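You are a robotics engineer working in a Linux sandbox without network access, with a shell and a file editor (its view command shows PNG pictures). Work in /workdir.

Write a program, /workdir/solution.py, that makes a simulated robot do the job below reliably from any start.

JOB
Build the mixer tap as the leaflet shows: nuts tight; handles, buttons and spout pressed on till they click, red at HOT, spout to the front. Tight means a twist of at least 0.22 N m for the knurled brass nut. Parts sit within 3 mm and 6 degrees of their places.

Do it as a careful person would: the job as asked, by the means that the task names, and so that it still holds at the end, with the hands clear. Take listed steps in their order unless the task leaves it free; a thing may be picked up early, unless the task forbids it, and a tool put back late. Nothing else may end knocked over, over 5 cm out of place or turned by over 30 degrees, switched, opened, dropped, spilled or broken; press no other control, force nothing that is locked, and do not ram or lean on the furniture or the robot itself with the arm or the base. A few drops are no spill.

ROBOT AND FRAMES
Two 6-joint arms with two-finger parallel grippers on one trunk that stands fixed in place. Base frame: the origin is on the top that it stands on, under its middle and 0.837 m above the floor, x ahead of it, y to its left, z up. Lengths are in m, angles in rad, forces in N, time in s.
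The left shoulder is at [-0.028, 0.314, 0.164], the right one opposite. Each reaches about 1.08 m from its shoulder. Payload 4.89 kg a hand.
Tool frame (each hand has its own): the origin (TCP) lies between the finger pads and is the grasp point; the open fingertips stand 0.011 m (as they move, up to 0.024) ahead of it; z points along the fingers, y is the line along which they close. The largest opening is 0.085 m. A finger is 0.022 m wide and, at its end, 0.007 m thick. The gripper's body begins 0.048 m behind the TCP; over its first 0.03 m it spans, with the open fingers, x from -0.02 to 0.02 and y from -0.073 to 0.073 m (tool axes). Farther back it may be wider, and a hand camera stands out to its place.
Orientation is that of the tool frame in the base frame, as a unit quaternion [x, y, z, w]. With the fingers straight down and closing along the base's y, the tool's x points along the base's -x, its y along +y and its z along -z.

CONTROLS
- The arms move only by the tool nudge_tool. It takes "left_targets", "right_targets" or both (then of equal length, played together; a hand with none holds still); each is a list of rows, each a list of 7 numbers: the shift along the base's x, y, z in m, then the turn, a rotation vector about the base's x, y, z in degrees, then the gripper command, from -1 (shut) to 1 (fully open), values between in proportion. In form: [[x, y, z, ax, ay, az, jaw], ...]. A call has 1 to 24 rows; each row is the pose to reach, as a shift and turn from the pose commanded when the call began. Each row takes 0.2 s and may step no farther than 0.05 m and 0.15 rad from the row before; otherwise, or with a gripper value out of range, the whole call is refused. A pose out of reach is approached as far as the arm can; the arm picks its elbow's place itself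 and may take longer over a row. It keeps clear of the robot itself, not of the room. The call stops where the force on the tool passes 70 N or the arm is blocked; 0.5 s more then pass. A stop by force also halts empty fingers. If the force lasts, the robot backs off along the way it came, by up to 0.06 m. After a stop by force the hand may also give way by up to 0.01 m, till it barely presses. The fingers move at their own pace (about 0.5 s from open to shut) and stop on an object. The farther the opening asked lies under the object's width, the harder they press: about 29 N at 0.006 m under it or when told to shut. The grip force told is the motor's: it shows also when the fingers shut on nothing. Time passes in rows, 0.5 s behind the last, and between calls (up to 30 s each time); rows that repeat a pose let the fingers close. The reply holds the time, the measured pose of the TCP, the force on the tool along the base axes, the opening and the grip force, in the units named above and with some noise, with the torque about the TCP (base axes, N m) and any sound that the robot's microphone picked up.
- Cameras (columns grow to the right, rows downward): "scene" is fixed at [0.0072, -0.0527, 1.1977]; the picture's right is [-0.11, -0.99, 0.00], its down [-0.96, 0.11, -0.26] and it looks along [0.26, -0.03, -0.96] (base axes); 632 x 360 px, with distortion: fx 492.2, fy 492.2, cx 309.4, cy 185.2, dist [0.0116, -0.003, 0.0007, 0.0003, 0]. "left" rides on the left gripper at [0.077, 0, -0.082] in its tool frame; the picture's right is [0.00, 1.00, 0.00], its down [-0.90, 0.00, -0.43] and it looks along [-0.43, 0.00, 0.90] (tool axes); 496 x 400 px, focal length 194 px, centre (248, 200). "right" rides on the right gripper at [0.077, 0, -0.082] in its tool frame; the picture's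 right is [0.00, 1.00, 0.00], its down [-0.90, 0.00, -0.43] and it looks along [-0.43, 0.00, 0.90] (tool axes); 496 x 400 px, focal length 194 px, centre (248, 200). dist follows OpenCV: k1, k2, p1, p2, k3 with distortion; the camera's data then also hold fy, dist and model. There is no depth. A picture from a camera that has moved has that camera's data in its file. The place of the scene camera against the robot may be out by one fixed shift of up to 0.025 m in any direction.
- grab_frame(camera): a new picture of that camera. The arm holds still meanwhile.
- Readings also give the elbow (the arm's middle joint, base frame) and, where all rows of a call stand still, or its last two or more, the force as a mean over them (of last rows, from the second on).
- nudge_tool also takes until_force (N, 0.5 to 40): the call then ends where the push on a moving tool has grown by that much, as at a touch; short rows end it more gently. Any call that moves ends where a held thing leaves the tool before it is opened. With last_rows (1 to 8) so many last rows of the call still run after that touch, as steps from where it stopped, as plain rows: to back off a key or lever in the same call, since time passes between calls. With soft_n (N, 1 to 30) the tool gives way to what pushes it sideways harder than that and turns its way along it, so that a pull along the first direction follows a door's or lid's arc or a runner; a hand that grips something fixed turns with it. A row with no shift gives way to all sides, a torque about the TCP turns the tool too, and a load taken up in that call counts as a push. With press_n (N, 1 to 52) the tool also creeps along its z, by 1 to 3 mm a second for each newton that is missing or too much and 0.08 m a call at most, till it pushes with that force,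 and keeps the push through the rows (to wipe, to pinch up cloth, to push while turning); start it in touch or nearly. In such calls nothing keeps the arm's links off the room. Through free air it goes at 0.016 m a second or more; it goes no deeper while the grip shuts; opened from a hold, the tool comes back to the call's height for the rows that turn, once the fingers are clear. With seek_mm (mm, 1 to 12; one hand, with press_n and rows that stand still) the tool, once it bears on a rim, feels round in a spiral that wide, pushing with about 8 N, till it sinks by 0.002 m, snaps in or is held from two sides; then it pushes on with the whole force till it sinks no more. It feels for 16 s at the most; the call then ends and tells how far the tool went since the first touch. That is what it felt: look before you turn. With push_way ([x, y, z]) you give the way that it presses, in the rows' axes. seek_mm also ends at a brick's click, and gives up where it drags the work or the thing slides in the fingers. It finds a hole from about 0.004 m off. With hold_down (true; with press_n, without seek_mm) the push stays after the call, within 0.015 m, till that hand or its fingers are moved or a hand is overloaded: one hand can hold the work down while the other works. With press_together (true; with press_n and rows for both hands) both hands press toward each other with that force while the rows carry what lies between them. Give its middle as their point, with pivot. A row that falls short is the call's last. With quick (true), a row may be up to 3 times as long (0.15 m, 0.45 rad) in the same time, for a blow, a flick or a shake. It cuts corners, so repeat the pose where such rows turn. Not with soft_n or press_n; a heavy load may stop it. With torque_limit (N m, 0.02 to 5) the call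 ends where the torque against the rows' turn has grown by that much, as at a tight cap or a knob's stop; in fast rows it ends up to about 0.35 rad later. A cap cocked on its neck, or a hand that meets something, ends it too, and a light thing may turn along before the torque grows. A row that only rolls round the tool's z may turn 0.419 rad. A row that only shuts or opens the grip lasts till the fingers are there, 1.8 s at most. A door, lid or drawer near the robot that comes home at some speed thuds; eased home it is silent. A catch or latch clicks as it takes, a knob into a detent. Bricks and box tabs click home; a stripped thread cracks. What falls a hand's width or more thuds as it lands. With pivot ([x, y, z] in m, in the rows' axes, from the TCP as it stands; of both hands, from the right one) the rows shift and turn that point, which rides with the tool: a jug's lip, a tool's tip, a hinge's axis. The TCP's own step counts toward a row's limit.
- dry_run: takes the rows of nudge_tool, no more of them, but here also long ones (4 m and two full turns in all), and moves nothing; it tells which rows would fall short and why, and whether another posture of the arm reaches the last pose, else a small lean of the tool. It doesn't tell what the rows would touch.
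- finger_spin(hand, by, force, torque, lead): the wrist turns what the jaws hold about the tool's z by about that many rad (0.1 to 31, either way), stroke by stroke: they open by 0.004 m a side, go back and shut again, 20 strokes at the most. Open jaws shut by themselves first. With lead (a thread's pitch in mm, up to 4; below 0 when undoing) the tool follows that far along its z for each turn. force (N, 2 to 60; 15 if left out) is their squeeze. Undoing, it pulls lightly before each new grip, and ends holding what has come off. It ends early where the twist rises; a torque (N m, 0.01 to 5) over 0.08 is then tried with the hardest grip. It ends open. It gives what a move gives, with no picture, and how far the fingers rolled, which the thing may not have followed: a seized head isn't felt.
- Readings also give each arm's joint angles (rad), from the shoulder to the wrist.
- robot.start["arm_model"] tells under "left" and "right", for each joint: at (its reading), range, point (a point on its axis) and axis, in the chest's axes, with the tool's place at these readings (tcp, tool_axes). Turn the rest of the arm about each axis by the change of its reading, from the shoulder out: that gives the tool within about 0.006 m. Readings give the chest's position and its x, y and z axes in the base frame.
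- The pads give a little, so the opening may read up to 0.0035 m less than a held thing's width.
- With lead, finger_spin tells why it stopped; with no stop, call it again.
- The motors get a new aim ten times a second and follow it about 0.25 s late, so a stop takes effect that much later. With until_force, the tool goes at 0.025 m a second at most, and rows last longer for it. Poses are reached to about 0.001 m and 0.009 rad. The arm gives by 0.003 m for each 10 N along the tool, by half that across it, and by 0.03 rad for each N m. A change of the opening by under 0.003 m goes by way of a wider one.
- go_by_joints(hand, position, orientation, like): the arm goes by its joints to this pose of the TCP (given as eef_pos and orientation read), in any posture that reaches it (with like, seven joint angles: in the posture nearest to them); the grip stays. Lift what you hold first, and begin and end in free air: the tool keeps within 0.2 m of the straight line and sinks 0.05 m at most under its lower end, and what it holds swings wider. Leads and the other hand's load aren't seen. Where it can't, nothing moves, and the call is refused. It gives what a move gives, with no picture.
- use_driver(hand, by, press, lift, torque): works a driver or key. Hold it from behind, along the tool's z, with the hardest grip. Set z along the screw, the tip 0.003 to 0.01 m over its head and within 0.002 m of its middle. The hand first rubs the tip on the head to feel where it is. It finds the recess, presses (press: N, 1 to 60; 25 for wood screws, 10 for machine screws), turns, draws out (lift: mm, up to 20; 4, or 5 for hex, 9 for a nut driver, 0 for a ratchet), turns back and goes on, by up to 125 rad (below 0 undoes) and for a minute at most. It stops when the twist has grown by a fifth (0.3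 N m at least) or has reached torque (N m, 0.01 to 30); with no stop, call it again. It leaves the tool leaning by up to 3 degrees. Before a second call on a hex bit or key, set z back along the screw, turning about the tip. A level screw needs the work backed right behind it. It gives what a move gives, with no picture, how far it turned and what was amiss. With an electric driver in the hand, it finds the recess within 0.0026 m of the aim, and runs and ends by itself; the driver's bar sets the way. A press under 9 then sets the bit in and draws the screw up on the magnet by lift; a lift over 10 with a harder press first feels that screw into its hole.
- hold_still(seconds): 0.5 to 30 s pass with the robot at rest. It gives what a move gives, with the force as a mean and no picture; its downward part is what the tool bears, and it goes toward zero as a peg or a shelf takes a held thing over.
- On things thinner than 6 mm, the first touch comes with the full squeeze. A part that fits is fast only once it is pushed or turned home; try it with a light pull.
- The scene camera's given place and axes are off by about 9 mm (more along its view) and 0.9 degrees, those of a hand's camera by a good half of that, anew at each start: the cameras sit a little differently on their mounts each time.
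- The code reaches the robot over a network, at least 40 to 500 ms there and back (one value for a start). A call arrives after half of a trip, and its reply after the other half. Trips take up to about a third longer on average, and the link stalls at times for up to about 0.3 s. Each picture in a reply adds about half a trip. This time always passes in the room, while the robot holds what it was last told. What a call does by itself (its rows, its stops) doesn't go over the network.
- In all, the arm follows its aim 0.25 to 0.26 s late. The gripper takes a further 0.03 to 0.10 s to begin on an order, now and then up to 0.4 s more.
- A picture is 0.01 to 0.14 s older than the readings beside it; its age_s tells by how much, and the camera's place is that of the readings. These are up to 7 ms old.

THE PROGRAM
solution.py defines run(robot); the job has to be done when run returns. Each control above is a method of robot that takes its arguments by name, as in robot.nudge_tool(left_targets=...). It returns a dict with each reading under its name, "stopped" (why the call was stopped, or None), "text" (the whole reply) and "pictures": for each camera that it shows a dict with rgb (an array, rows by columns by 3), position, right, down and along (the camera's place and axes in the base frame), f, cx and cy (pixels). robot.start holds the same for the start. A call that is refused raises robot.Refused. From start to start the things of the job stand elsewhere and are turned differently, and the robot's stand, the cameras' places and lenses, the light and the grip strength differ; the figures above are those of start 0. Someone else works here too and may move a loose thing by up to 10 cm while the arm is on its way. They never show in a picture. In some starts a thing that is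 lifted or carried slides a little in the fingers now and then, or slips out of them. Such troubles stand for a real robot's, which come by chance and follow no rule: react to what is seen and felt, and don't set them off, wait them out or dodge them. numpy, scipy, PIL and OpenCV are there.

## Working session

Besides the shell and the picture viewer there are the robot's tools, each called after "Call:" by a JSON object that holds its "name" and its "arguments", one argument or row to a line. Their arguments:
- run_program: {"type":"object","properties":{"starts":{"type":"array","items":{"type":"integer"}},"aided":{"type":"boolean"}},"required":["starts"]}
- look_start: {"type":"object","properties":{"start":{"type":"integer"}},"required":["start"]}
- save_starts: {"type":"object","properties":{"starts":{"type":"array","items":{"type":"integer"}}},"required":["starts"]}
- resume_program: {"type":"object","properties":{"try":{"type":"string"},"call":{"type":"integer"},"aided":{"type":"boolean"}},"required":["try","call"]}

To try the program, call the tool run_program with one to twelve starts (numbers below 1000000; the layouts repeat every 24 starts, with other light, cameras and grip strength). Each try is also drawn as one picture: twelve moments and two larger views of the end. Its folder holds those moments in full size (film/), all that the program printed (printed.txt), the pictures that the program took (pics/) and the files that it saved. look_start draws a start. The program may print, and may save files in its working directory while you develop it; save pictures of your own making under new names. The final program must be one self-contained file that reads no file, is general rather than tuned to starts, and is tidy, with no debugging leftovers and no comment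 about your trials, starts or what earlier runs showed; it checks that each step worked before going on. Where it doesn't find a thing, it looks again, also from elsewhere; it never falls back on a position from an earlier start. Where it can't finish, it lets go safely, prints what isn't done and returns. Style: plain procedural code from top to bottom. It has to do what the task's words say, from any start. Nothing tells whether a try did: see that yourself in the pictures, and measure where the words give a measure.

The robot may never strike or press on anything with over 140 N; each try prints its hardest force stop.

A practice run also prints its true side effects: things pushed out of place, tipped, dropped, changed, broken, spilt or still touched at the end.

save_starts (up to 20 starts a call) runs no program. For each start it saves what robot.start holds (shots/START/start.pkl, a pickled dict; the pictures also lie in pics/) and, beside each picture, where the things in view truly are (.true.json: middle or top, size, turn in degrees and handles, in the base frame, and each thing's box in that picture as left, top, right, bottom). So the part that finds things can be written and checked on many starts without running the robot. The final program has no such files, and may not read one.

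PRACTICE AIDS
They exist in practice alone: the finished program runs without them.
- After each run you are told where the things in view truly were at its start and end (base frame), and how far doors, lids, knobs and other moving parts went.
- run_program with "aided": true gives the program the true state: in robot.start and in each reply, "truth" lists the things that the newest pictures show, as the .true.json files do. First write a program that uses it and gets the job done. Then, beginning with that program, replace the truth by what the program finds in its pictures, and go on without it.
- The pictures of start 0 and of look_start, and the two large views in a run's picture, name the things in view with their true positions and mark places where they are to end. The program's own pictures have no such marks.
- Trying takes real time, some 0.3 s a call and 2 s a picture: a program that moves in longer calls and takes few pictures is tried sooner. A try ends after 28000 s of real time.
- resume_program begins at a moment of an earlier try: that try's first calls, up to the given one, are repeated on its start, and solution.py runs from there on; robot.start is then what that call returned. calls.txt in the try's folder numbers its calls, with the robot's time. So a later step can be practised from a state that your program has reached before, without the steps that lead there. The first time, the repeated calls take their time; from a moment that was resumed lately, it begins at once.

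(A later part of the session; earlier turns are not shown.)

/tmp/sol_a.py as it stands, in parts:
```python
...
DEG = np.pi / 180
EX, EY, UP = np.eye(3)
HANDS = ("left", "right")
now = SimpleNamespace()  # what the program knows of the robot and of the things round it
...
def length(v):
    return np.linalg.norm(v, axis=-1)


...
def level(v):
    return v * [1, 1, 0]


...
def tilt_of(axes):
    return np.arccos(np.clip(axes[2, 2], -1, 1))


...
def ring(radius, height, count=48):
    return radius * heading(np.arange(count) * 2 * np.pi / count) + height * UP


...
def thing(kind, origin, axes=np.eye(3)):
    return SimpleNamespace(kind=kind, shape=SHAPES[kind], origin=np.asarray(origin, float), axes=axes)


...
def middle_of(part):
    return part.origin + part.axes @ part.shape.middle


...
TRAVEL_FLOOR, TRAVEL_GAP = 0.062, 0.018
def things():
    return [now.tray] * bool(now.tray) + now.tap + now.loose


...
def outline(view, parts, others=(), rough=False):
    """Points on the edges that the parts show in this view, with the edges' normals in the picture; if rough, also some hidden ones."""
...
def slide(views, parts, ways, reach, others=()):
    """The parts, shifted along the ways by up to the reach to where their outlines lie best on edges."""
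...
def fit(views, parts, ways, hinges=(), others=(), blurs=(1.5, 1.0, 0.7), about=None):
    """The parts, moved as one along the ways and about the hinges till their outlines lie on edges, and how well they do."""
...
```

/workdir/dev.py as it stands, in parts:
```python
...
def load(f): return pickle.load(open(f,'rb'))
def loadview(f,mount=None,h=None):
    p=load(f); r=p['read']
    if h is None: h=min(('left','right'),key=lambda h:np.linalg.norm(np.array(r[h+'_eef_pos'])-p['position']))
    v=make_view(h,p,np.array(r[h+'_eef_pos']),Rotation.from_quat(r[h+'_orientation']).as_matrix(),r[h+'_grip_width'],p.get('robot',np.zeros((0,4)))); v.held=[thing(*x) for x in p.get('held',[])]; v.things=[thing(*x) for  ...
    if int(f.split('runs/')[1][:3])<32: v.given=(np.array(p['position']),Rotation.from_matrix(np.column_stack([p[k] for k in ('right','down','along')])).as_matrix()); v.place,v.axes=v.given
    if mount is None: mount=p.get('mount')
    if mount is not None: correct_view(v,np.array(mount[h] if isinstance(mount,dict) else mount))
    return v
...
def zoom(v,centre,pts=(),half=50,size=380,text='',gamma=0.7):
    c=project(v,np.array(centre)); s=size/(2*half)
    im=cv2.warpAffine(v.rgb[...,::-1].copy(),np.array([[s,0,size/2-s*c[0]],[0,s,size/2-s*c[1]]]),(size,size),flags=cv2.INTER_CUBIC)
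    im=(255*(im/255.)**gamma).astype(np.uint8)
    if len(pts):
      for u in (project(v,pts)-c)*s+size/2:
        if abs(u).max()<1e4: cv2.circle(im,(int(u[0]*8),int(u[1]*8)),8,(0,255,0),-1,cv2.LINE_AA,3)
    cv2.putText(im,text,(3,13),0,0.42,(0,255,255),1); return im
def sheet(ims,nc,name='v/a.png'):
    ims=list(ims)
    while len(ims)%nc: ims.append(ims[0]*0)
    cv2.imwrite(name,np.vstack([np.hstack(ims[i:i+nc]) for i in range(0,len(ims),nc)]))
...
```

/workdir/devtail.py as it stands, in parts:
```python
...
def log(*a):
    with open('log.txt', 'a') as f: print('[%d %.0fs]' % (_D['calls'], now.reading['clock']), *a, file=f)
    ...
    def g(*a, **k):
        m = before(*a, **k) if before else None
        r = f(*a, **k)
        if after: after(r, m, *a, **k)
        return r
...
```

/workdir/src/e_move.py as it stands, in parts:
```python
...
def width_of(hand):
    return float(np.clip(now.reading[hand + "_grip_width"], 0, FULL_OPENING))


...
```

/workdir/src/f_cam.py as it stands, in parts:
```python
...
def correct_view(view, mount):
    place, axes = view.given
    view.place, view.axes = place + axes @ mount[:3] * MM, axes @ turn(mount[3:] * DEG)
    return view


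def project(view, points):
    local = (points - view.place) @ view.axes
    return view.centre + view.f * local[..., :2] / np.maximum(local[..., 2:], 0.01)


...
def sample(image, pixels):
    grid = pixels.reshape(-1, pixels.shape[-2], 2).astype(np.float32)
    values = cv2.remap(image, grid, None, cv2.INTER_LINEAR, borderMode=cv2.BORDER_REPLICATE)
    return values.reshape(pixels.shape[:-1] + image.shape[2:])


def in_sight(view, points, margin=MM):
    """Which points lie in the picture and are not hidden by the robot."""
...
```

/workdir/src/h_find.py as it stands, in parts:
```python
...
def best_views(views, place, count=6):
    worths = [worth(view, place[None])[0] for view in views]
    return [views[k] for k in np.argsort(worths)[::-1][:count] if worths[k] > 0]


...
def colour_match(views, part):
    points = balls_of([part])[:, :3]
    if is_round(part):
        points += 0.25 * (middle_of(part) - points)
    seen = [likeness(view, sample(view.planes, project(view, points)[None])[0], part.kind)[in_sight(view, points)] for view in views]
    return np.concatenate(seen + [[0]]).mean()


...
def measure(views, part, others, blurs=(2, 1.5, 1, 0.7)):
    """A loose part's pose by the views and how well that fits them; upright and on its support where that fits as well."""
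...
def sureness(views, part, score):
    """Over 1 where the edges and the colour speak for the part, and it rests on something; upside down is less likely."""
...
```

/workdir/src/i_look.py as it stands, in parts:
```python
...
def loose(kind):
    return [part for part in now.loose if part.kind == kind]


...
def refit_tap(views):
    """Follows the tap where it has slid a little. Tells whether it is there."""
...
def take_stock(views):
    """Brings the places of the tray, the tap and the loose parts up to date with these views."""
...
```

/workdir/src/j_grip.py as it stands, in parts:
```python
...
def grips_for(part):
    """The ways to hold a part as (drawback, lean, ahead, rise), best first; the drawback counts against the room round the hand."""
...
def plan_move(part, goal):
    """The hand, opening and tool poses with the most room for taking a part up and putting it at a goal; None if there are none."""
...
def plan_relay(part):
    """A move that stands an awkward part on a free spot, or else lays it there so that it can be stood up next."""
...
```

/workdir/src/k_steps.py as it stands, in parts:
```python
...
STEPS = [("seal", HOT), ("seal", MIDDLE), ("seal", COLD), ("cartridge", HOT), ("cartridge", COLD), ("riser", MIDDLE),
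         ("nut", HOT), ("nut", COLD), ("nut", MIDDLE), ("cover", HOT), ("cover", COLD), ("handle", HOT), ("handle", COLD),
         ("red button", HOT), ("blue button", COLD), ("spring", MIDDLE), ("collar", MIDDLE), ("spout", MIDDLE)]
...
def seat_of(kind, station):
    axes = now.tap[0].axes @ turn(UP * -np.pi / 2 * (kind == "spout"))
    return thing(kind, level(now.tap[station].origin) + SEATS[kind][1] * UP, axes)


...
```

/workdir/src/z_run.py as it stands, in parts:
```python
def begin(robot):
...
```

```bash
cd /workdir && cat state.py prep.py dev.py t14.py | cut -c1-220; cat src/g_fit.py src/f_cam.py
```

```text
# python3 state.py runs/032_start0 ... : caches the survey result of a start for dev runs (cache/state_N.pk)
from dev import *
for d in sys.argv[1:]:
    vs=[loadview(f) for f in sorted(glob.glob(d+'/s0*.pkl'))[:17]]; views={h:[v for v in vs if v.hand==h] for h in HANDS}
    class R: start=vs[-1].read
    begin(R); sys.modules["dev"].look_over=lambda h:views[h]; survey()
    s0=load(f"shots/{int(d.split('start')[1])}/start.pkl") if os.path.exists(f"shots/{int(d.split('start')[1])}/start.pkl") else None
    S=dict(key=s0['left_eef_pos']+s0['right_eef_pos'],mount={h:m.tolist() for h,m in now.mount.items()},tint={h:m.tolist() for h,m in now.tint.items()},leaflet=[x.tolist() for x in now.leaflet],things=[(p.kind,p.origin.t
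    pickle.dump(S,open(f"cache/state_{d.split('start')[1]}.pk",'wb')); print(d,now.mount,len(now.loose))
    for h in HANDS:
        p,u,n=finger_edges(views[h],now.mount[h]); o=dot(u-project(views[h][0],p),n); k=np.cumsum([0]+[len(spread(l,2)) for l in FINGER_EDGES for s in (1,-1)])
        print('  finger px',np.array([np.median(o[a:b]) for a,b in zip(k,k[1:])]))
from dev import *
# calibrate all surveys, cache mounts + truth
KIND={'orange seal':'seal','valve cartridge':'cartridge','bell cover':'cover','riser pipe':'riser','coil spring':'spring','black collar':'collar','knurled brass nut':'nut','cross handle':'handle','red button':'red button
def truth_of(vs):
    T=[]
    for v in vs:
        for t in v.truth or []:
            k=KIND.get(t['name'],t['name'])
            if not any(u['kind']==k and length(np.array(u['centre'])-t['centre'])<0.004 for u in T): T.append(dict(t,kind=k))
    return T
def survey(d):
    vs=[loadview(f) for f in sorted(glob.glob(d+'/s0*.pkl'))[:17]]
    c=f'cache/c3_{d.split("/")[-1]}.pk'
    if not os.path.exists(c):
        out={}
        for h in HANDS: out[h]=calibrate([v for v in vs if v.hand==h])
        pickle.dump(out,open(c,'wb'))
    out=load(c)
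    for v in vs: correct_view(v,out[v.hand][0])
    return vs,out,truth_of(vs)
RUNS=sorted(glob.glob('runs/02[56]_*'))
if __name__=='__main__':
    for d in RUNS:
        t=time.time(); vs,out,T=survey(d)
        print(d[5:],*[(out[h][0],len(out[h][1])) for h in HANDS],len(T),'%.1fs'%(time.time()-t))
import glob,pickle,sys,time,re,os
exec(''.join(open(f).read() for f in sorted(glob.glob('src/[a-z]_*.py'))))
np.set_printoptions(suppress=True,linewidth=200,precision=2)
def load(f): return pickle.load(open(f,'rb'))
def loadview(f,mount=None,h=None):
    p=load(f); r=p['read']
    if h is None: h=min(('left','right'),key=lambda h:np.linalg.norm(np.array(r[h+'_eef_pos'])-p['position']))
    v=make_view(h,p,np.array(r[h+'_eef_pos']),Rotation.from_quat(r[h+'_orientation']).as_matrix(),r[h+'_grip_width'],p.get('robot',np.zeros((0,4)))); v.held=[thing(*x) for x in p.get('held',[])]; v.things=[thing(*x) for 
    if int(f.split('runs/')[1][:3])<32: v.given=(np.array(p['position']),Rotation.from_matrix(np.column_stack([p[k] for k in ('right','down','along')])).as_matrix()); v.place,v.axes=v.given
    if mount is None: mount=p.get('mount')
    if mount is not None: correct_view(v,np.array(mount[h] if isinstance(mount,dict) else mount))
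    return v
M0={'left':[3.78,-1.43,-7.17,0.17,0.08,0.06],'right':[1.28,-6.94,6.25,0.14,-0.39,-0.24]}
M2={'left':[-3.91,-1.59,-14.57,-0.25,0.32,0.32],'right':[1.43,-5.34,14.43,-0.25,0.02,0.18]}
def V(run,n,m=M0): return loadview(glob.glob(f'runs/{run}*/s{n:03d}*')[0],m)
def zoom(v,centre,pts=(),half=50,size=380,text='',gamma=0.7):
    c=project(v,np.array(centre)); s=size/(2*half)
    im=cv2.warpAffine(v.rgb[...,::-1].copy(),np.array([[s,0,size/2-s*c[0]],[0,s,size/2-s*c[1]]]),(size,size),flags=cv2.INTER_CUBIC)
    im=(255*(im/255.)**gamma).astype(np.uint8)
    if len(pts):
      for u in (project(v,pts)-c)*s+size/2:
        if abs(u).max()<1e4: cv2.circle(im,(int(u[0]*8),int(u[1]*8)),8,(0,255,0),-1,cv2.LINE_AA,3)
    cv2.putText(im,text,(3,13),0,0.42,(0,255,255),1); return im
def sheet(ims,nc,name='v/a.png'):
    ims=list(ims)
    while len(ims)%nc: ims.append(ims[0]*0)
    cv2.imwrite(name,np.vstack([np.hstack(ims[i:i+nc]) for i in range(0,len(ims),nc)]))
def Rz(deg): return turn(UP*deg*DEG)
from t12 import *
COUNT=dict(seal=3,nut=3,cartridge=2,handle=2,cover=2)
for i in (eval(sys.argv[1]) if len(sys.argv)<3 else [j for j in eval(sys.argv[1]) if j in eval(sys.argv[2])]):
    d=RUNS[i]; t0=time.time(); vs,T=setup(d); b=now.tap[0]; tb=[t for t in T if t['kind']=='plate'][0]; o=[]
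    where = (sum(cell_worth(view) for view in vs) > 0.3) & (room_gap(CELLS + 0.01 * UP) > 0)
    for kind in RESTS:
        count=COUNT.get(kind,1); t1=time.time(); f=find_parts(vs,kind,count,where); now.loose+=f
        o.append(('%s %ds '%(kind,time.time()-t1) if time.time()-t1>4 else '')+(kind+' MISSING ' if len(f)<count else '')+''.join((lambda e:'' if e=='?' or e!='FALSE' and float(e.split()[0][1:])<1.8 and abs(eval(e.split(
    pickle.dump([(p.kind,p.origin,p.axes) for p in things()]+[now.leaflet],open(f'cache/things{i}.pk','wb'))
    print(i,d[9:],'%ds'%(time.time()-t0),''.join(o),flush=True)


# ---------------------------------------------------------------- fitting outlines to pictures

def hidden_by(part, points, eye):
    """Which points the part hides from the eye."""
    way, size = unit(eye - points), part.shape.size
    passing = dot(middle_of(part) - points, way)
    near = (length(points + way * passing[:, None] - middle_of(part)) < size) & (passing > -size)
    hidden = np.zeros(len(points), bool)
    if near.any() and part.kind != "tray":
        steps = np.maximum(passing[near, None] + np.arange(-size, size, 0.001 + size / 40), 0.0015)
        march = points[near, None] + way[near, None] * steps[..., None]
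        hidden[near] = inside(part.shape, (march - part.origin) @ part.axes, 0.6 * MM).any(1)
    return hidden


def edge_lines(view, part):
    """The lines in space along which a part may show an edge in this view."""
    lines = []
    for piece in part.shape.pieces:
        points = part.origin + (piece[:, None, :1] * ring(1, 0) + piece[:, None, 1:] * UP).reshape(-1, 3) @ part.axes.T
        hull = cv2.convexHull(project(view, points).astype(np.float32), returnPoints=False)[:, 0]
        lines.append(points[[*hull, hull[0]]])
    lines += [part.origin + np.vstack([loop, loop[:1]]) @ part.axes.T for loop in part.shape.loops]
    for a, b, radius in part.shape.rods:
        a, b = part.origin + part.axes @ a, part.origin + part.axes @ b
        sight = unit((a + b) / 2 - view.place)
        if length(b - a) < MM:
            lines.append(a + ring(radius, 0, 24)[[*range(24), 0]] @ frame_about(sight).T)
        else:
            lines += [np.array([a, b]) + side * radius * unit(np.cross(sight, b - a)) for side in (1, -1)]
    return lines


def outline(view, parts, others=(), rough=False):
    """Points on the edges that the parts show in this view, with the edges' normals in the picture; if rough, also some hidden ones."""
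    points, steps = [], []
    for line in (line for part in parts for line in edge_lines(view, part)):
        way = np.concatenate([[0], np.cumsum(length(np.diff(project(view, line), axis=0)))])
        at = np.linspace(0, way[-1], int(np.clip(way[-1] / 2.5, min(len(line), 8), 90)) + 1)
        even = np.column_stack([np.interp(at, way, column) for column in line.T])
        points.append((even[1:] + even[:-1]) / 2)
        steps.append(np.diff(even, axis=0))
    points, steps = np.vstack(points), np.vstack(steps)
    keep = np.ones(len(points), bool) if rough else in_sight(view, points)
    for part in [] if rough and parts[0].shape.rods else [*parts, *others]:
        keep[keep] = ~hidden_by(part, points[keep], view.place)
    along = unit(project(view, points + steps / 2) - project(view, points - steps / 2))
    return points[keep], along[keep, ::-1] * [1, -1]


def edge_evidence(views, parts, others, pivot, reach):
    """How clearly an edge shows at each offset (px) from each outline point, and how a shift or turn moves the point."""
    offsets = np.arange(-reach, reach + 0.1, 0.5)
    others = [part for part in others if length(middle_of(part) - pivot) < parts[0].shape.size + part.shape.size + 0.06]
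    profiles, slopes = [np.zeros((0, len(offsets)))], [np.zeros((0, 6))]
    for view in views:
        points, normals = outline(view, parts, [*others, *view.held])
        if len(points):
            pixels = project(view, points)
            across = pixels[:, None] + normals[:, None] * offsets[:, None]
            du, dv, nu, nv = sample(view.du, across), sample(view.dv, across), normals[:, :1, None], normals[:, 1:, None]
            profiles.append(np.maximum(length(du * nu + dv * nv) - 1.5 * length(dv * nu - du * nv), 0))
            shift = np.column_stack([dot(project(view, points + way * 1e-4) - pixels, normals) * 1e4 for way in np.eye(3)])
            slopes.append(np.column_stack([shift, np.cross(points - pivot, shift)]))
    return offsets, np.vstack(profiles), np.vstack(slopes)


def slide(views, parts, ways, reach, others=()):
    """The parts, shifted along the ways by up to the reach to where their outlines lie best on edges."""
    pivot = middle_of(parts[0])
    scale = views[0].f / min(length(view.place - pivot) for view in views)
    steps = np.linspace(-reach, reach, 2 * int(np.clip(reach * scale * 1.3, 2, 14 if len(ways) < 3 else 6)) + 1)
    shifts = np.array(list(itertools.product(steps, repeat=len(ways)))) @ np.array(ways)
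    offsets, profiles, slopes = edge_evidence(views, parts, others, pivot, np.ceil(1.7 * reach * scale) + 2)
    if len(profiles) < 12:
        return parts
    index = np.clip(np.rint((shifts @ slopes[:, :3].T - offsets[0]) * 2).astype(int), 0, len(offsets) - 1)
    scores = (profiles / (profiles + 0.05))[np.arange(len(profiles)), index].mean(1)
    return [shifted(part, shifts[scores.argmax()]) for part in parts]


def fit(views, parts, ways, hinges=(), others=(), blurs=(1.5, 1.0, 0.7), about=None):
    """The parts, moved as one along the ways and about the hinges till their outlines lie on edges, and how well they do."""
    freedoms = np.array([[*way * MM, 0, 0, 0] for way in ways] + [[0, 0, 0, *hinge * 0.03] for hinge in hinges])
    for blur in blurs:
        pivot = middle_of(parts[0]) if about is None else about
        offsets, profiles, slopes = edge_evidence(views, parts, others, pivot, np.ceil(3 * blur) + 1)
        if len(profiles) < 12:
            return parts, 0.0
        slopes, amount = slopes @ freedoms.T, np.zeros(len(freedoms))
        weights = (profiles / (profiles.max(1, keepdims=True) + 0.03)) ** 2
        for _ in range(12):
            pull = weights * np.exp(-0.5 * ((offsets - (slopes @ amount)[:, None]) / blur) ** 2)
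            amount = np.linalg.solve(slopes.T @ (slopes * pull.sum(1)[:, None]) + 0.02 * np.eye(len(amount)), slopes.T @ (pull @ offsets))
        twist = amount @ freedoms
        parts = [shifted(part, twist[:3], turn(twist[3:]), pivot) for part in parts]
    clarity = (profiles * (abs(offsets - (slopes @ amount)[:, None]) <= 0.75)).max(1)
    return parts, (clarity / (clarity + 0.05)).mean()


# ---------------------------------------------------------------- pictures

CAMERA_PLACE, CAMERA_AXES = np.array([0.077, 0, -0.082]), turn(EY * -25.5 * DEG) @ turn(UP * np.pi / 2)
# The edges that show on a finger, in mm from the middle of its pad's tip.
FINGER_EDGES = [[(-11, 0.1, -12), (-11, 0.1, -34)], [(11, 1.55, -8), (11, 1.55, -32)], [(8, 0.8, 0.35), (8, 5, 0.35)]]


def make_view(hand, picture, tcp, tool, width, robot_balls):
    """A hand camera's picture with its colour planes, their slopes and the hand's pose."""
    logs = cv2.GaussianBlur(np.log(picture["rgb"].astype(np.float32) + 10), (0, 0), 0.6)
    red, green, blue = cv2.split(logs)
    planes = cv2.merge([(red + green + blue) / 3, 1.5 * (red - green), 1.5 * (green - blue)])
    place, axes = tcp + tool @ CAMERA_PLACE, tool @ CAMERA_AXES
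    return SimpleNamespace(planes=planes, du=cv2.Sobel(planes, -1, 1, 0, scale=1 / 8), dv=cv2.Sobel(planes, -1, 0, 1, scale=1 / 8),
                           f=picture["f"], centre=np.array([picture["cx"], picture["cy"]]) - 0.5, given=(place, axes),
                           place=place, axes=axes, tcp=tcp, tool=tool, width=width, robot=robot_balls, hand=hand,
                           held=[], cells=None, edges=None)


def correct_view(view, mount):
    place, axes = view.given
    view.place, view.axes = place + axes @ mount[:3] * MM, axes @ turn(mount[3:] * DEG)
    return view


def project(view, points):
    local = (points - view.place) @ view.axes
    return view.centre + view.f * local[..., :2] / np.maximum(local[..., 2:], 0.01)


def rays(view, pixels):
    flat = (pixels - view.centre) / view.f
    return np.concatenate([flat, np.ones_like(flat[..., :1])], -1) @ view.axes.T


def sample(image, pixels):
    grid = pixels.reshape(-1, pixels.shape[-2], 2).astype(np.float32)
    values = cv2.remap(image, grid, None, cv2.INTER_LINEAR, borderMode=cv2.BORDER_REPLICATE)
    return values.reshape(pixels.shape[:-1] + image.shape[2:])


def in_sight(view, points, margin=MM):
    """Which points lie in the picture and are not hidden by the robot."""
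    pixels = project(view, points)
    clear = ((pixels > 2) & (pixels < np.array(view.planes.shape[1::-1]) - 3)).all(-1)
    eye, way = (view.place - view.tcp) @ view.tool, (points - view.place) @ view.tool + 1e-9
    low, high = (corners[:6] for corners in hand_boxes(view.width))
    for mirror in ([1, 1, 1], [1, -1, 1]):
        a, b = (((corners * mirror - eye) / way[..., None, :]) for corners in (low - margin, high + margin))
        enter, leave = np.minimum(a, b).max(-1), np.maximum(a, b).min(-1)
        clear &= ~((enter < leave) & (enter < 1) & (leave > 0)).any(-1)
    centres, radii = view.robot[:, :3] - view.place, view.robot[:, 3]
    passing = unit(points - view.place) @ centres.T
    hit = (dot(centres, centres) - passing ** 2 < radii ** 2) & (passing > 0) & (passing < length(points - view.place)[..., None])
    return clear & ~hit.any(-1)


def keypoints(view):
    grey = view.planes[..., 0]
    grey = np.clip(128 + 170 * (grey - cv2.GaussianBlur(grey, (0, 0), 12)), 0, 255).astype(np.uint8)
    points, marks = cv2.SIFT_create(2000, contrastThreshold=0.02, enable_precise_upscale=True).detectAndCompute(grey, None)
    pixels = np.array([p.pt for p in points])
    keep = in_sight(view, view.place + rays(view, pixels), 0.006)
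    flat = np.column_stack([(pixels - view.centre) / view.f, np.ones(len(pixels))])
    return flat[keep], np.sqrt(marks / marks.sum(1, keepdims=True))[keep]


def finger_edges(views, mount):
    """Points on the edges of the open fingers as the first view has them, the pixels where they show, and the edges' normals."""
    view, width = correct_view(views[0], mount), np.mean([view.width for view in views])
    lines = [(spread(line, 2) * MM + [0, width / 2, tip_reach(width)]) * [1, side, 1] for line in FINGER_EDGES for side in (1, -1)]
    lines = [view.tcp + line @ view.tool.T for line in lines]
    normals = np.vstack([unit(np.gradient(project(view, line), axis=0))[:, ::-1] * [1, -1] for line in lines])
    points, offsets = np.vstack(lines), np.arange(-3, 3.1, 0.25)
    grey = np.exp(np.median([view.planes[..., 0] for view in views], 0))
    across = project(view, points)[:, None] + normals[:, None] * offsets[:, None]
    weights = (sample(grey, across + normals[:, None] / 2) - sample(grey, across - normals[:, None] / 2)) ** 4 + 1e-9
    return points, project(view, points) + normals * (weights @ offsets / weights.sum(1))[:, None], normals


def calibrate(views):
    """How a hand camera really sits (mm, degrees), by the room and the open fingers; and the points matched."""
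    found = [keypoints(view) for view in views]
    pairs = [(i, j, found[i][0][a.queryIdx], found[j][0][a.trainIdx])
             for i, j in itertools.combinations(range(len(views)), 2)
             for a, b in cv2.BFMatcher().knnMatch(found[i][1], found[j][1], k=2) if a.distance < 0.8 * b.distance]
    first, second, flat_a, flat_b = (np.array(column) for column in zip(*pairs))
    places, axes = (np.array([view.given[k] for view in views]) for k in (0, 1))

    def meet(mount):
        """How far (px) the two rays of each match miss each other, where they meet, how far off, and px per m of depth."""
        eyes, looks = places + axes @ mount[:3] * MM, axes @ turn(mount[3:] * DEG)
        a, b = np.einsum("nij,nj->ni", looks[first], flat_a), np.einsum("nij,nj->ni", looks[second], flat_b)
        base, normal = eyes[second] - eyes[first], np.cross(a, b)
        s, t = (dot(np.cross(base, way), normal) / dot(normal, normal) for way in (b, a))
        points, scale = (eyes[first] + a * s[:, None] + eyes[second] + b * t[:, None]) / 2, views[0].f / np.hypot(s, t)
        return dot(base, unit(normal)) * scale, points, np.minimum(s, t), length(normal) * scale

    def misfit(mount, good, on_top):
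        gaps, points, _, parallax = meet(mount)
        return np.concatenate([gaps[good], 0.7 * (points[:, 2] * parallax)[on_top], mount[:3] * 0.02, mount[3:] * 0.1,
                               2 * dot(project(correct_view(views[0], mount), on_fingers) - shown, normals)])

    mount, on_fingers, shown, normals = np.zeros(6), np.zeros((0, 3)), np.zeros((0, 2)), np.zeros((0, 2))
    for gate, soft in ((15, 4), (4, 1), (1.5, 0.3), (1.5, 0.5), (1, 0.3)):
        gaps, points, depth, parallax = meet(mount)
        good = (abs(gaps) < gate) & (depth > 0.07) & (depth < 0.7) & (points[:, 2] > -0.03)
        on_top = good & (points[:, 0] < 0.13) & (abs(points[:, 2]) < 0.004) & (gate < 2)
        mount = least_squares(misfit, mount, loss="cauchy", f_scale=soft, args=(good, on_top)).x
        if gate < 2:
            on_fingers, shown, normals = finger_edges(views, mount)
    gaps, points, depth, parallax = meet(mount)
    return mount, points[good & (abs(gaps) < 0.5) & (parallax > 120)]


def take_view(hand):
    call("hold_still", seconds=0.5)
    picture = call("grab_frame", camera=hand)["pictures"][hand]
    arms = [with_radius(arm_balls(arm_chain(side, joints_of(side))[0]), ARM_BALLS[:, 2] - 0.004) for side in (hand, other(hand))]
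    robot_balls = np.vstack([arms[0][~WRIST], arms[1], trunk_balls()[:11] - [0, 0, 0, 0.016]])
    view = correct_view(make_view(hand, picture, *pose_of(hand), width_of(hand), robot_balls), now.mount[hand])
    view.held = [held_part(hand)] if now.load else []
    return view
```

```bash
cd /workdir && cat > t32.py <<'E'
from dev import *
d=sys.argv[1]
vs=[loadview(f) for f in sorted(glob.glob(d+'/s0*.pkl'))[:17]]; views={h:[v for v in vs if v.hand==h] for h in HANDS}
S=load(f"cache/state_{d.split('start')[1]}.pk")
class R: start=vs[-1].read
begin(R)
for v in vs: correct_view(v,np.array(S['mount'][v.hand]))
now.tint={h:np.array(t,np.float32) for h,t in S['tint'].items()}
T=[thing(k,o,np.array(a)) for k,o,a in S['things']]; now.tray=T[0]; now.tap=T[1:5]; now.loose=[p for p in T[5:] if p.kind!='blue button']
red=[p for p in now.loose if p.kind=='red button'][0]
bb=thing('blue button',red.origin-now.tray.axes[:,1]*0.06)
fp=[p for p in T if p.kind=='blue button'][0]
ims=[]
for p in (bb,fp):
    near=best_views(vs,middle_of(p)); q,sc=measure(near,p,things()); print(q.origin,sc,colour_match(near,q),sureness(near,q,sc))
    for v in near:
        c=(sample(v.planes,project(v,middle_of(q)[None]+0.004*UP)[None])[0]-now.tint[v.hand])[0]; print('  ',v.name if hasattr(v,'name') else '',c)
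        ims.append(zoom(v,middle_of(q),half=25,size=200,gamma=1))
sheet(ims,6)
E
python3 t32.py runs/032_start3; python3 t32.py runs/032_start2
```

```text
[ 0.25 -0.58  0.02] 0.6916813507775615 0.5681156450198674 1.383362701555123
   runs/032_start3/s005_right.pkl [-0.29 -0.89 -1.18]
   runs/032_start3/s001_right.pkl [-0.21 -0.84 -1.18]
   runs/032_start3/s004_right.pkl [-0.24 -0.88 -1.18]
   runs/032_start3/s002_right.pkl [ 0.95 -0.11 -0.28]
   runs/032_start3/s010_right.pkl [ 0.56 -0.28 -0.72]
   runs/032_start3/s003_right.pkl [ 1.06 -0.12 -0.27]
[ 0.38 -0.03  0.01] 0.7482275920157033 0.3713500352871234 0.0
   runs/032_start3/s008_right.pkl [-0.63 -0.88 -1.15]
   runs/032_start3/s013_left.pkl [-1.13 -0.71 -1.04]
   runs/032_start3/s012_left.pkl [-0.27 -0.64 -1.14]
   runs/032_start3/s017_left.pkl [-1.19 -0.76 -1.06]
   runs/032_start3/s015_left.pkl [-0.98 -0.77 -1.09]
   runs/032_start3/s007_right.pkl [-0.05 -0.87 -1.2 ]
[ 0.24 -0.58  0.02] 0.5945738572358302 0.4430056305343578 1.1891477144716605
   runs/032_start2/s005_right.pkl [-0.15 -0.86 -1.21]
   runs/032_start2/s001_right.pkl [-0.18 -0.64 -1.07]
   runs/032_start2/s002_right.pkl [ 0.99 -0.11 -0.28]
   runs/032_start2/s010_right.pkl [ 0.64 -0.2  -0.53]
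   runs/032_start2/s003_right.pkl [ 1.05 -0.12 -0.28]
   runs/032_start2/s014_left.pkl [-0.12 -0.59 -1.12]
[ 0.48 -0.06  0.01] 0.7287807013008514 0.4151570937481025 1.4575614026017027
   runs/032_start2/s007_right.pkl [-0.22 -0.73 -1.15]
   runs/032_start2/s008_right.pkl [-0.16 -0.87 -1.23]
   runs/032_start2/s013_left.pkl [-0.75 -0.94 -1.23]
   runs/032_start2/s017_left.pkl [-0.36 -0.88 -1.26]
   runs/032_start2/s012_left.pkl [-0.29 -0.77 -1.22]
   runs/032_start2/s006_right.pkl [-0.07 -0.57 -1.04]
```

View /workdir/v/a.png

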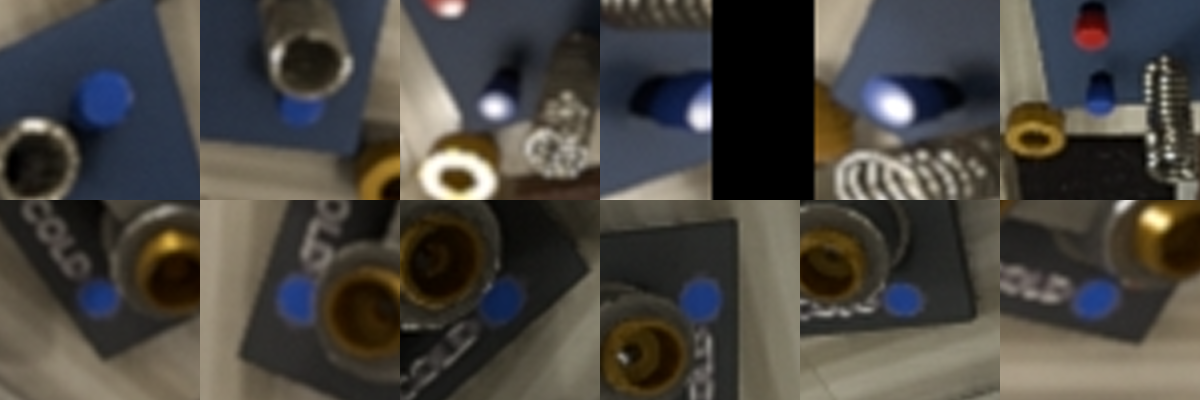

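```bash
cd /workdir && cat > rest.py <<'E'
# restore(view file): the program's state as it was when that view was taken
from dev import *
def restore(f, nviews=1):
    d=os.path.dirname(f); fs=sorted(glob.glob(d+'/s[0-9]*.pkl')); k=fs.index(f)
    vs=[loadview(g) for g in fs[k-nviews+1:k+1]]; p=load(f)
    class R: start=vs[-1].read
    begin(R); T=vs[-1].things; now.tray=T[0]
    n=1+max(i for i,t in enumerate(T) if i>0 and (t.kind in('plate','socket') or t.origin[2]>0.04 and min(length(level(t.origin-s.origin)) for s in T[2:5])<0.004 and all(u.kind in('plate','socket') or u.origin[2]>0.04 for u in T[1:i])))
    now.tap,now.loose=T[1:n],T[n:]; now.busy=vs[-1].hand; now.floor=TRAVEL_FLOOR
    S=p if 'tint' in p else load(f"cache/state_{d.split('start')[1]}.pk")
    now.tint={h:np.array(t,np.float32) for h,t in S['tint'].items()}; now.leaflet=tuple(np.array(x) for x in S['leaflet'])
    now.mount[now.busy]=p['mount']; now.jaw={h:width_of(h) for h in HANDS}
    return vs
def views_of(run,start): return sorted(glob.glob(f'runs/{run}_start{start}/s[0-9]*.pkl'))
E
cat > t33.py <<'E'
from rest import *
vs=restore(views_of('034',2)[-1],4)
print([p.kind for p in now.tap],now.loose)
t=time.time(); take_stock(vs); print(time.time()-t)
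p=now.loose[0]; print(p.kind,p.origin*1000,p.axes,middle_of(p)*1000,tilt_of(p.axes)/DEG,[t for t in vs[-1].truth if 'swan' in t['name']])
sheet([zoom(v,middle_of(p),outline(v,[p])[0],half=110,size=400) for v in vs],4)
t=time.time(); print('direct',plan_move(p,seat_of('spout',2)),time.time()-t)
t=time.time(); print('relay',plan_relay(p),time.time()-t)
print([(round(g[0],4),round(g[1]/DEG),g[2],g[3]) for g in grips_for(p)][:30])
pickle.dump((p.origin,p.axes),open('cache/spout_lying.pk','wb'))
E
python3 t33.py
```

```text
['plate', 'socket', 'socket', 'socket', 'seal', 'seal', 'seal', 'cartridge', 'cartridge', 'riser', 'nut', 'nut', 'nut', 'nut', 'nut', 'nut', 'cover', 'cover', 'handle', 'handle', 'red button', 'blue button', 'spring', 'collar'] []
82.48158621788025
spout [ 448.31 -487.05   26.7 ] [[-0.33 -0.18  0.92]
 [-0.94  0.02 -0.34]
 [ 0.04 -0.98 -0.18]] [ 488.38 -554.93   17.67] 100.31289973389879 [{'name': 'swan neck', 'centre': [0.488, -0.556, 0.017], 'size': [0.024, 0.126, 0.123], 'yaw': 171.0, 'tilt': 99, 'foot_top_z': [-0.007, 0.041]}]
direct None 0.27967262268066406
relay None 111.47331261634827
[(np.float64(0.0007), 110, 0.0035, 0), (np.float64(0.0007), 90, 0.0035, 0), (np.float64(0.0007), 110, 0, 0.003), (np.float64(0.0008), 110, 0, 0), (np.float64(0.0008), 110, 0.0035, 0.003), (np.float64(0.0009), 110, 0.007, 0), (np.float64(0.0009), 90, 0.0035, 0.003), (np.float64(0.0009), 90, 0.007, 0), (np.float64(0.001), -110, 0.0035, 0), (np.float64(0.001), 110, 0.007, 0.003), (np.float64(0.001), -90, 0.0035, 0), (np.float64(0.001), -110, 0, 0.003), (np.float64(0.001), 90, 0.007, 0.003), (np.float64(0.0011), -110, 0, 0), (np.float64(0.0011), -110, 0.0035, 0.003), (np.float64(0.0012), -110, 0.007, 0), (np.float64(0.0012), -90, 0.0035, 0.003), (np.float64(0.0012), 110, 0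, 0.012), (np.float64(0.0012), -90, 0.007, 0), (np.float64(0.0013), 110, 0.0035, 0.012), (np.float64(0.0013), -110, 0.007, 0.003), (np.float64(0.0013), 90, 0.0035, 0.012), (np.float64(0.0013), -90, 0.007, 0.003), (np.float64(0.0014), 75, 0, 0), (np.float64(0.0015), 110, 0.007, 0.012), (np.float64(0.0015), -110, 0, 0.012), (np.float64(0.0015), 90, 0.007, 0.012), (np.float64(0.0015), 75, 0.0035, 0), (np.float64(0.0016), 75, 0, 0.003), (np.float64(0.0016), -110, 0.0035, 0.012)]
```

View /workdir/v/a.png

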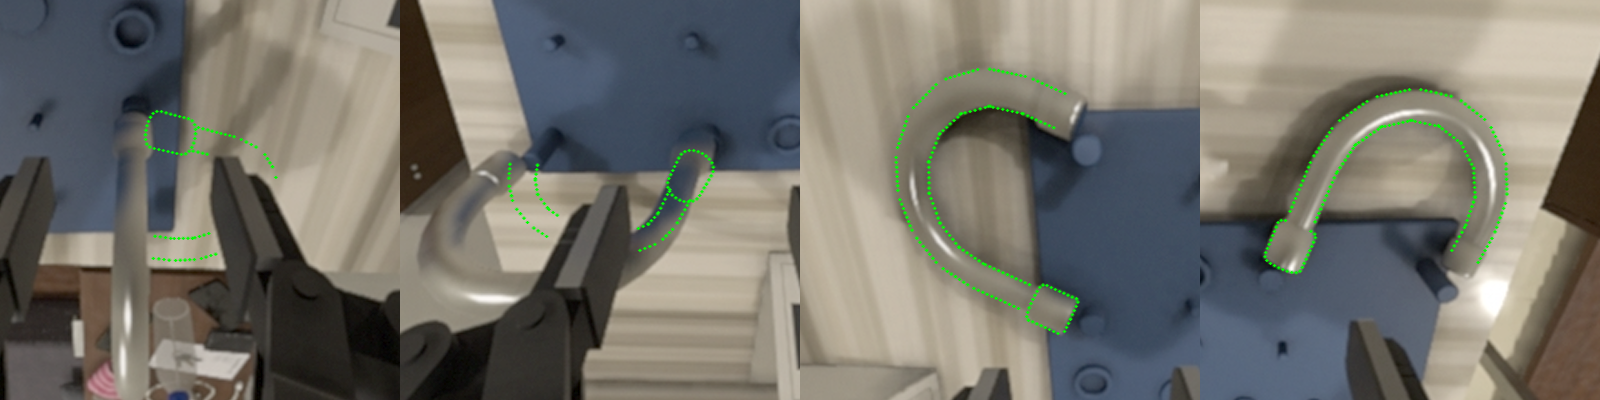

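```bash
cd /workdir && cat > t34.py <<'E'
from rest import *
def placed(run,start):
    L=open(f'runs/{run}_start{start}/log.txt').read().split('\n'); last=None
    for l in L:
        m=re.search(r'view (s\d+_\w+)',l)
        if m: last=m.group(1)
        if 'PLACED' in l: yield f'runs/{run}_start{start}/{last}.pkl', l
ims=[]
for s in (0,2,3,4):
  for f,l in placed('034',s):
    v,=restore(f); refit_tap([v]); p=now.tap[-1]; oth=now.tap[:-1]
    if p.kind=='nut': oth=[o for o in oth]
    (q,),sc=fit([v],slide([v],[p],[UP],0.003,oth),[UP],[],oth)
    # the next part there, which is absent
    st=int(np.argmin([length(level(p.origin-t.origin)) for t in now.tap[1:4]]))+1
    nxt=[k for k,t in STEPS[STEPS.index((p.kind,st))+1:] if t==st]
    txt=''
    if nxt:
        n=seat_of(nxt[0],st); (q2,),sc2=fit([v],slide([v],[n],[UP],0.003,now.tap),[UP],[],now.tap); txt='| absent %s %.2f dz %.1f col %.2f'%(n.kind,sc2,(q2.origin-n.origin)[2]*1000,colour_match([v],q2))
    if p.kind=='seal':
        def red(o):
            pts=level(o)+ring(0.0065,0.048,24); vis=in_sight(v,pts)&~hidden_by_rim(pts,o)
            return np.round(np.percentile((sample(v.planes,project(v,pts)[None])[0]-now.tint[v.hand])[vis],[50,75],axis=0),2).tolist() if vis.any() else None
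        def hidden_by_rim(pts,o):
            t=(0.056-pts[:,2])/(v.place[2]-pts[:,2]); return length(level(pts+(v.place-pts)*t[:,None]-o))>0.0097
        txt+=' '+str(red(p.origin))
    print(s,p.kind,st,'score %.2f dz %.1f col %.2f'%(sc,(q.origin-p.origin)[2]*1000,colour_match([v],q)),txt)
    if s==2 or p.kind=='seal': ims.append(zoom(v,middle_of(p),half=45,size=200,text=f'{s} {p.kind}'))
sheet(ims,7)
E
python3 t34.py
```

```text
0 seal 1 score 0.00 dz 0.0 col 0.18 | absent cartridge 0.47 dz -13.2 col 0.16 [[-1.94, 1.03, 0.1], [-1.57, 1.11, 0.24]]
0 seal 2 score 0.00 dz 0.0 col 0.24 | absent riser 0.41 dz 3.3 col 0.64 [[-1.63, 1.09, 0.44], [-1.3, 1.25, 0.54]]
0 seal 3 score 0.00 dz 0.0 col 0.06 | absent cartridge 0.35 dz 2.2 col 0.10 [[-2.11, 0.85, -0.05], [-2.07, 0.96, 0.01]]
0 cartridge 1 score 0.71 dz -1.5 col 0.76 | absent nut 0.35 dz 3.1 col 0.38
0 cartridge 3 score 0.71 dz -1.0 col 0.77 | absent nut 0.39 dz 2.6 col 0.43
0 riser 2 score 0.66 dz -0.0 col 0.81 | absent nut 0.39 dz 5.6 col 0.31
0 nut 1 score 0.81 dz -1.2 col 0.79 | absent cover 0.51 dz -14.3 col 0.17
2 seal 1 score 0.00 dz 0.0 col 0.13 | absent cartridge 0.46 dz -13.1 col 0.21 [[-1.6, 0.86, 0.13], [-1.32, 0.99, 0.19]]
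2 seal 2 score 0.00 dz 0.0 col 0.14 | absent riser 0.39 dz 4.8 col 0.54 [[-1.4, 0.93, 0.15], [-1.16, 0.99, 0.27]]
2 seal 3 score 0.00 dz 0.0 col 0.28 | absent cartridge 0.48 dz -1.2 col 0.07 [[-0.81, 0.97, 0.22], [-0.76, 1.02, 0.26]]
2 cartridge 1 score 0.71 dz -0.6 col 0.78 | absent nut 0.26 dz 3.2 col 0.33
2 cartridge 3 score 0.62 dz -1.0 col 0.79 | absent nut 0.30 dz 3.8 col 0.40
2 riser 2 score 0.62 dz -0.4 col 0.82 | absent nut 0.50 dz -4.4 col 0.29
2 nut 1 score 0.76 dz -1.3 col 0.80 | absent cover 0.57 dz -12.3 col 0.11
2 nut 3 score 0.77 dz -1.8 col 0.80 | absent cover 0.57 dz -13.7 col 0.14
2 nut 2 score 0.72 dz -1.5 col 0.69 | absent spring 0.11 dz -0.2 col 0.66
2 cover 1 score 0.48 dz 0.3 col 0.78 | absent handle 0.13 dz 1.0 col 0.76
2 cover 3 score 0.52 dz 0.2 col 0.77 | absent handle 0.15 dz -1.8 col 0.74
2 handle 1 score 0.45 dz -0.7 col 0.82 | absent red button 0.34 dz -2.1 col 0.00
2 handle 3 score 0.38 dz -0.8 col 0.91 | absent blue button 0.36 dz -2.7 col 0.00
2 red button 1 score 0.76 dz 0.9 col 0.37 
2 blue button 3 score 0.81 dz -0.8 col 0.89 
2 spring 2 score 0.51 dz -0.9 col 0.83 | absent collar 0.23 dz 0.8 col 0.18
2 collar 2 score 0.61 dz -0.0 col 0.65 | absent spout 0.21 dz -2.7 col 0.75
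3 seal 1 score 0.00 dz 0.0 col 0.19 | absent cartridge 0.29 dz 4.5 col 0.07 [[-1.36, 1.16, 0.55], [-1.13, 1.21, 0.58]]
3 seal 2 score 0.00 dz 0.0 col 0.10 | absent riser 0.18 dz 5.2 col 0.69 [[-1.82, 0.97, 0.18], [-1.41, 1.01, 0.26]]
3 seal 3 score 0.00 dz 0.0 col 0.15 | absent cartridge 0.41 dz -12.0 col 0.26 [[-2.01, 1.07, 0.19], [-1.5, 1.16, 0.37]]
3 cartridge 1 score 0.66 dz -0.7 col 0.76 | absent nut 0.24 dz 3.8 col 0.33
3 cartridge 3 score 0.64 dz -1.4 col 0.78 | absent nut 0.35 dz 3.8 col 0.40
3 riser 2 score 0.65 dz -0.8 col 0.78 | absent nut 0.54 dz -6.5 col 0.33
3 nut 1 score 0.79 dz -1.1 col 0.75 | absent cover 0.34 dz 3.7 col 0.10
3 nut 3 score 0.74 dz -1.0 col 0.76 | absent cover 0.50 dz -10.2 col 0.09
3 nut 2 score 0.77 dz 0.4 col 0.60 | absent spring 0.25 dz 7.5 col 0.68
3 cover 1 score 0.55 dz -0.5 col 0.76 | absent handle 0.13 dz 2.6 col 0.60
4 seal 1 score 0.00 dz 0.0 col 0.06 | absent cartridge 0.29 dz 3.5 col 0.11 [[-1.95, 0.89, -0.14], [-1.79, 1.1, 0.11]]
4 seal 2 score 0.00 dz 0.0 col 0.19 | absent riser 0.27 dz 4.6 col 0.61 [[-1.69, 1.13, 0.17], [-1.57, 1.21, 0.24]]
4 seal 3 score 0.00 dz 0.0 col 0.09 | absent cartridge 0.30 dz -4.3 col 0.14 [[-1.54, 0.93, 0.17], [-0.93, 0.96, 0.22]]
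4 cartridge 1 score 0.63 dz -1.3 col 0.73 | absent nut 0.36 dz 2.5 col 0.33
4 cartridge 3 score 0.67 dz -1.6 col 0.82 | absent nut 0.38 dz 4.5 col 0.39
4 riser 2 score 0.69 dz -0.1 col 0.81 | absent nut 0.43 dz 8.0 col 0.28
4 nut 1 score 0.80 dz -0.8 col 0.77 | absent cover 0.48 dz 5.3 col 0.09
```

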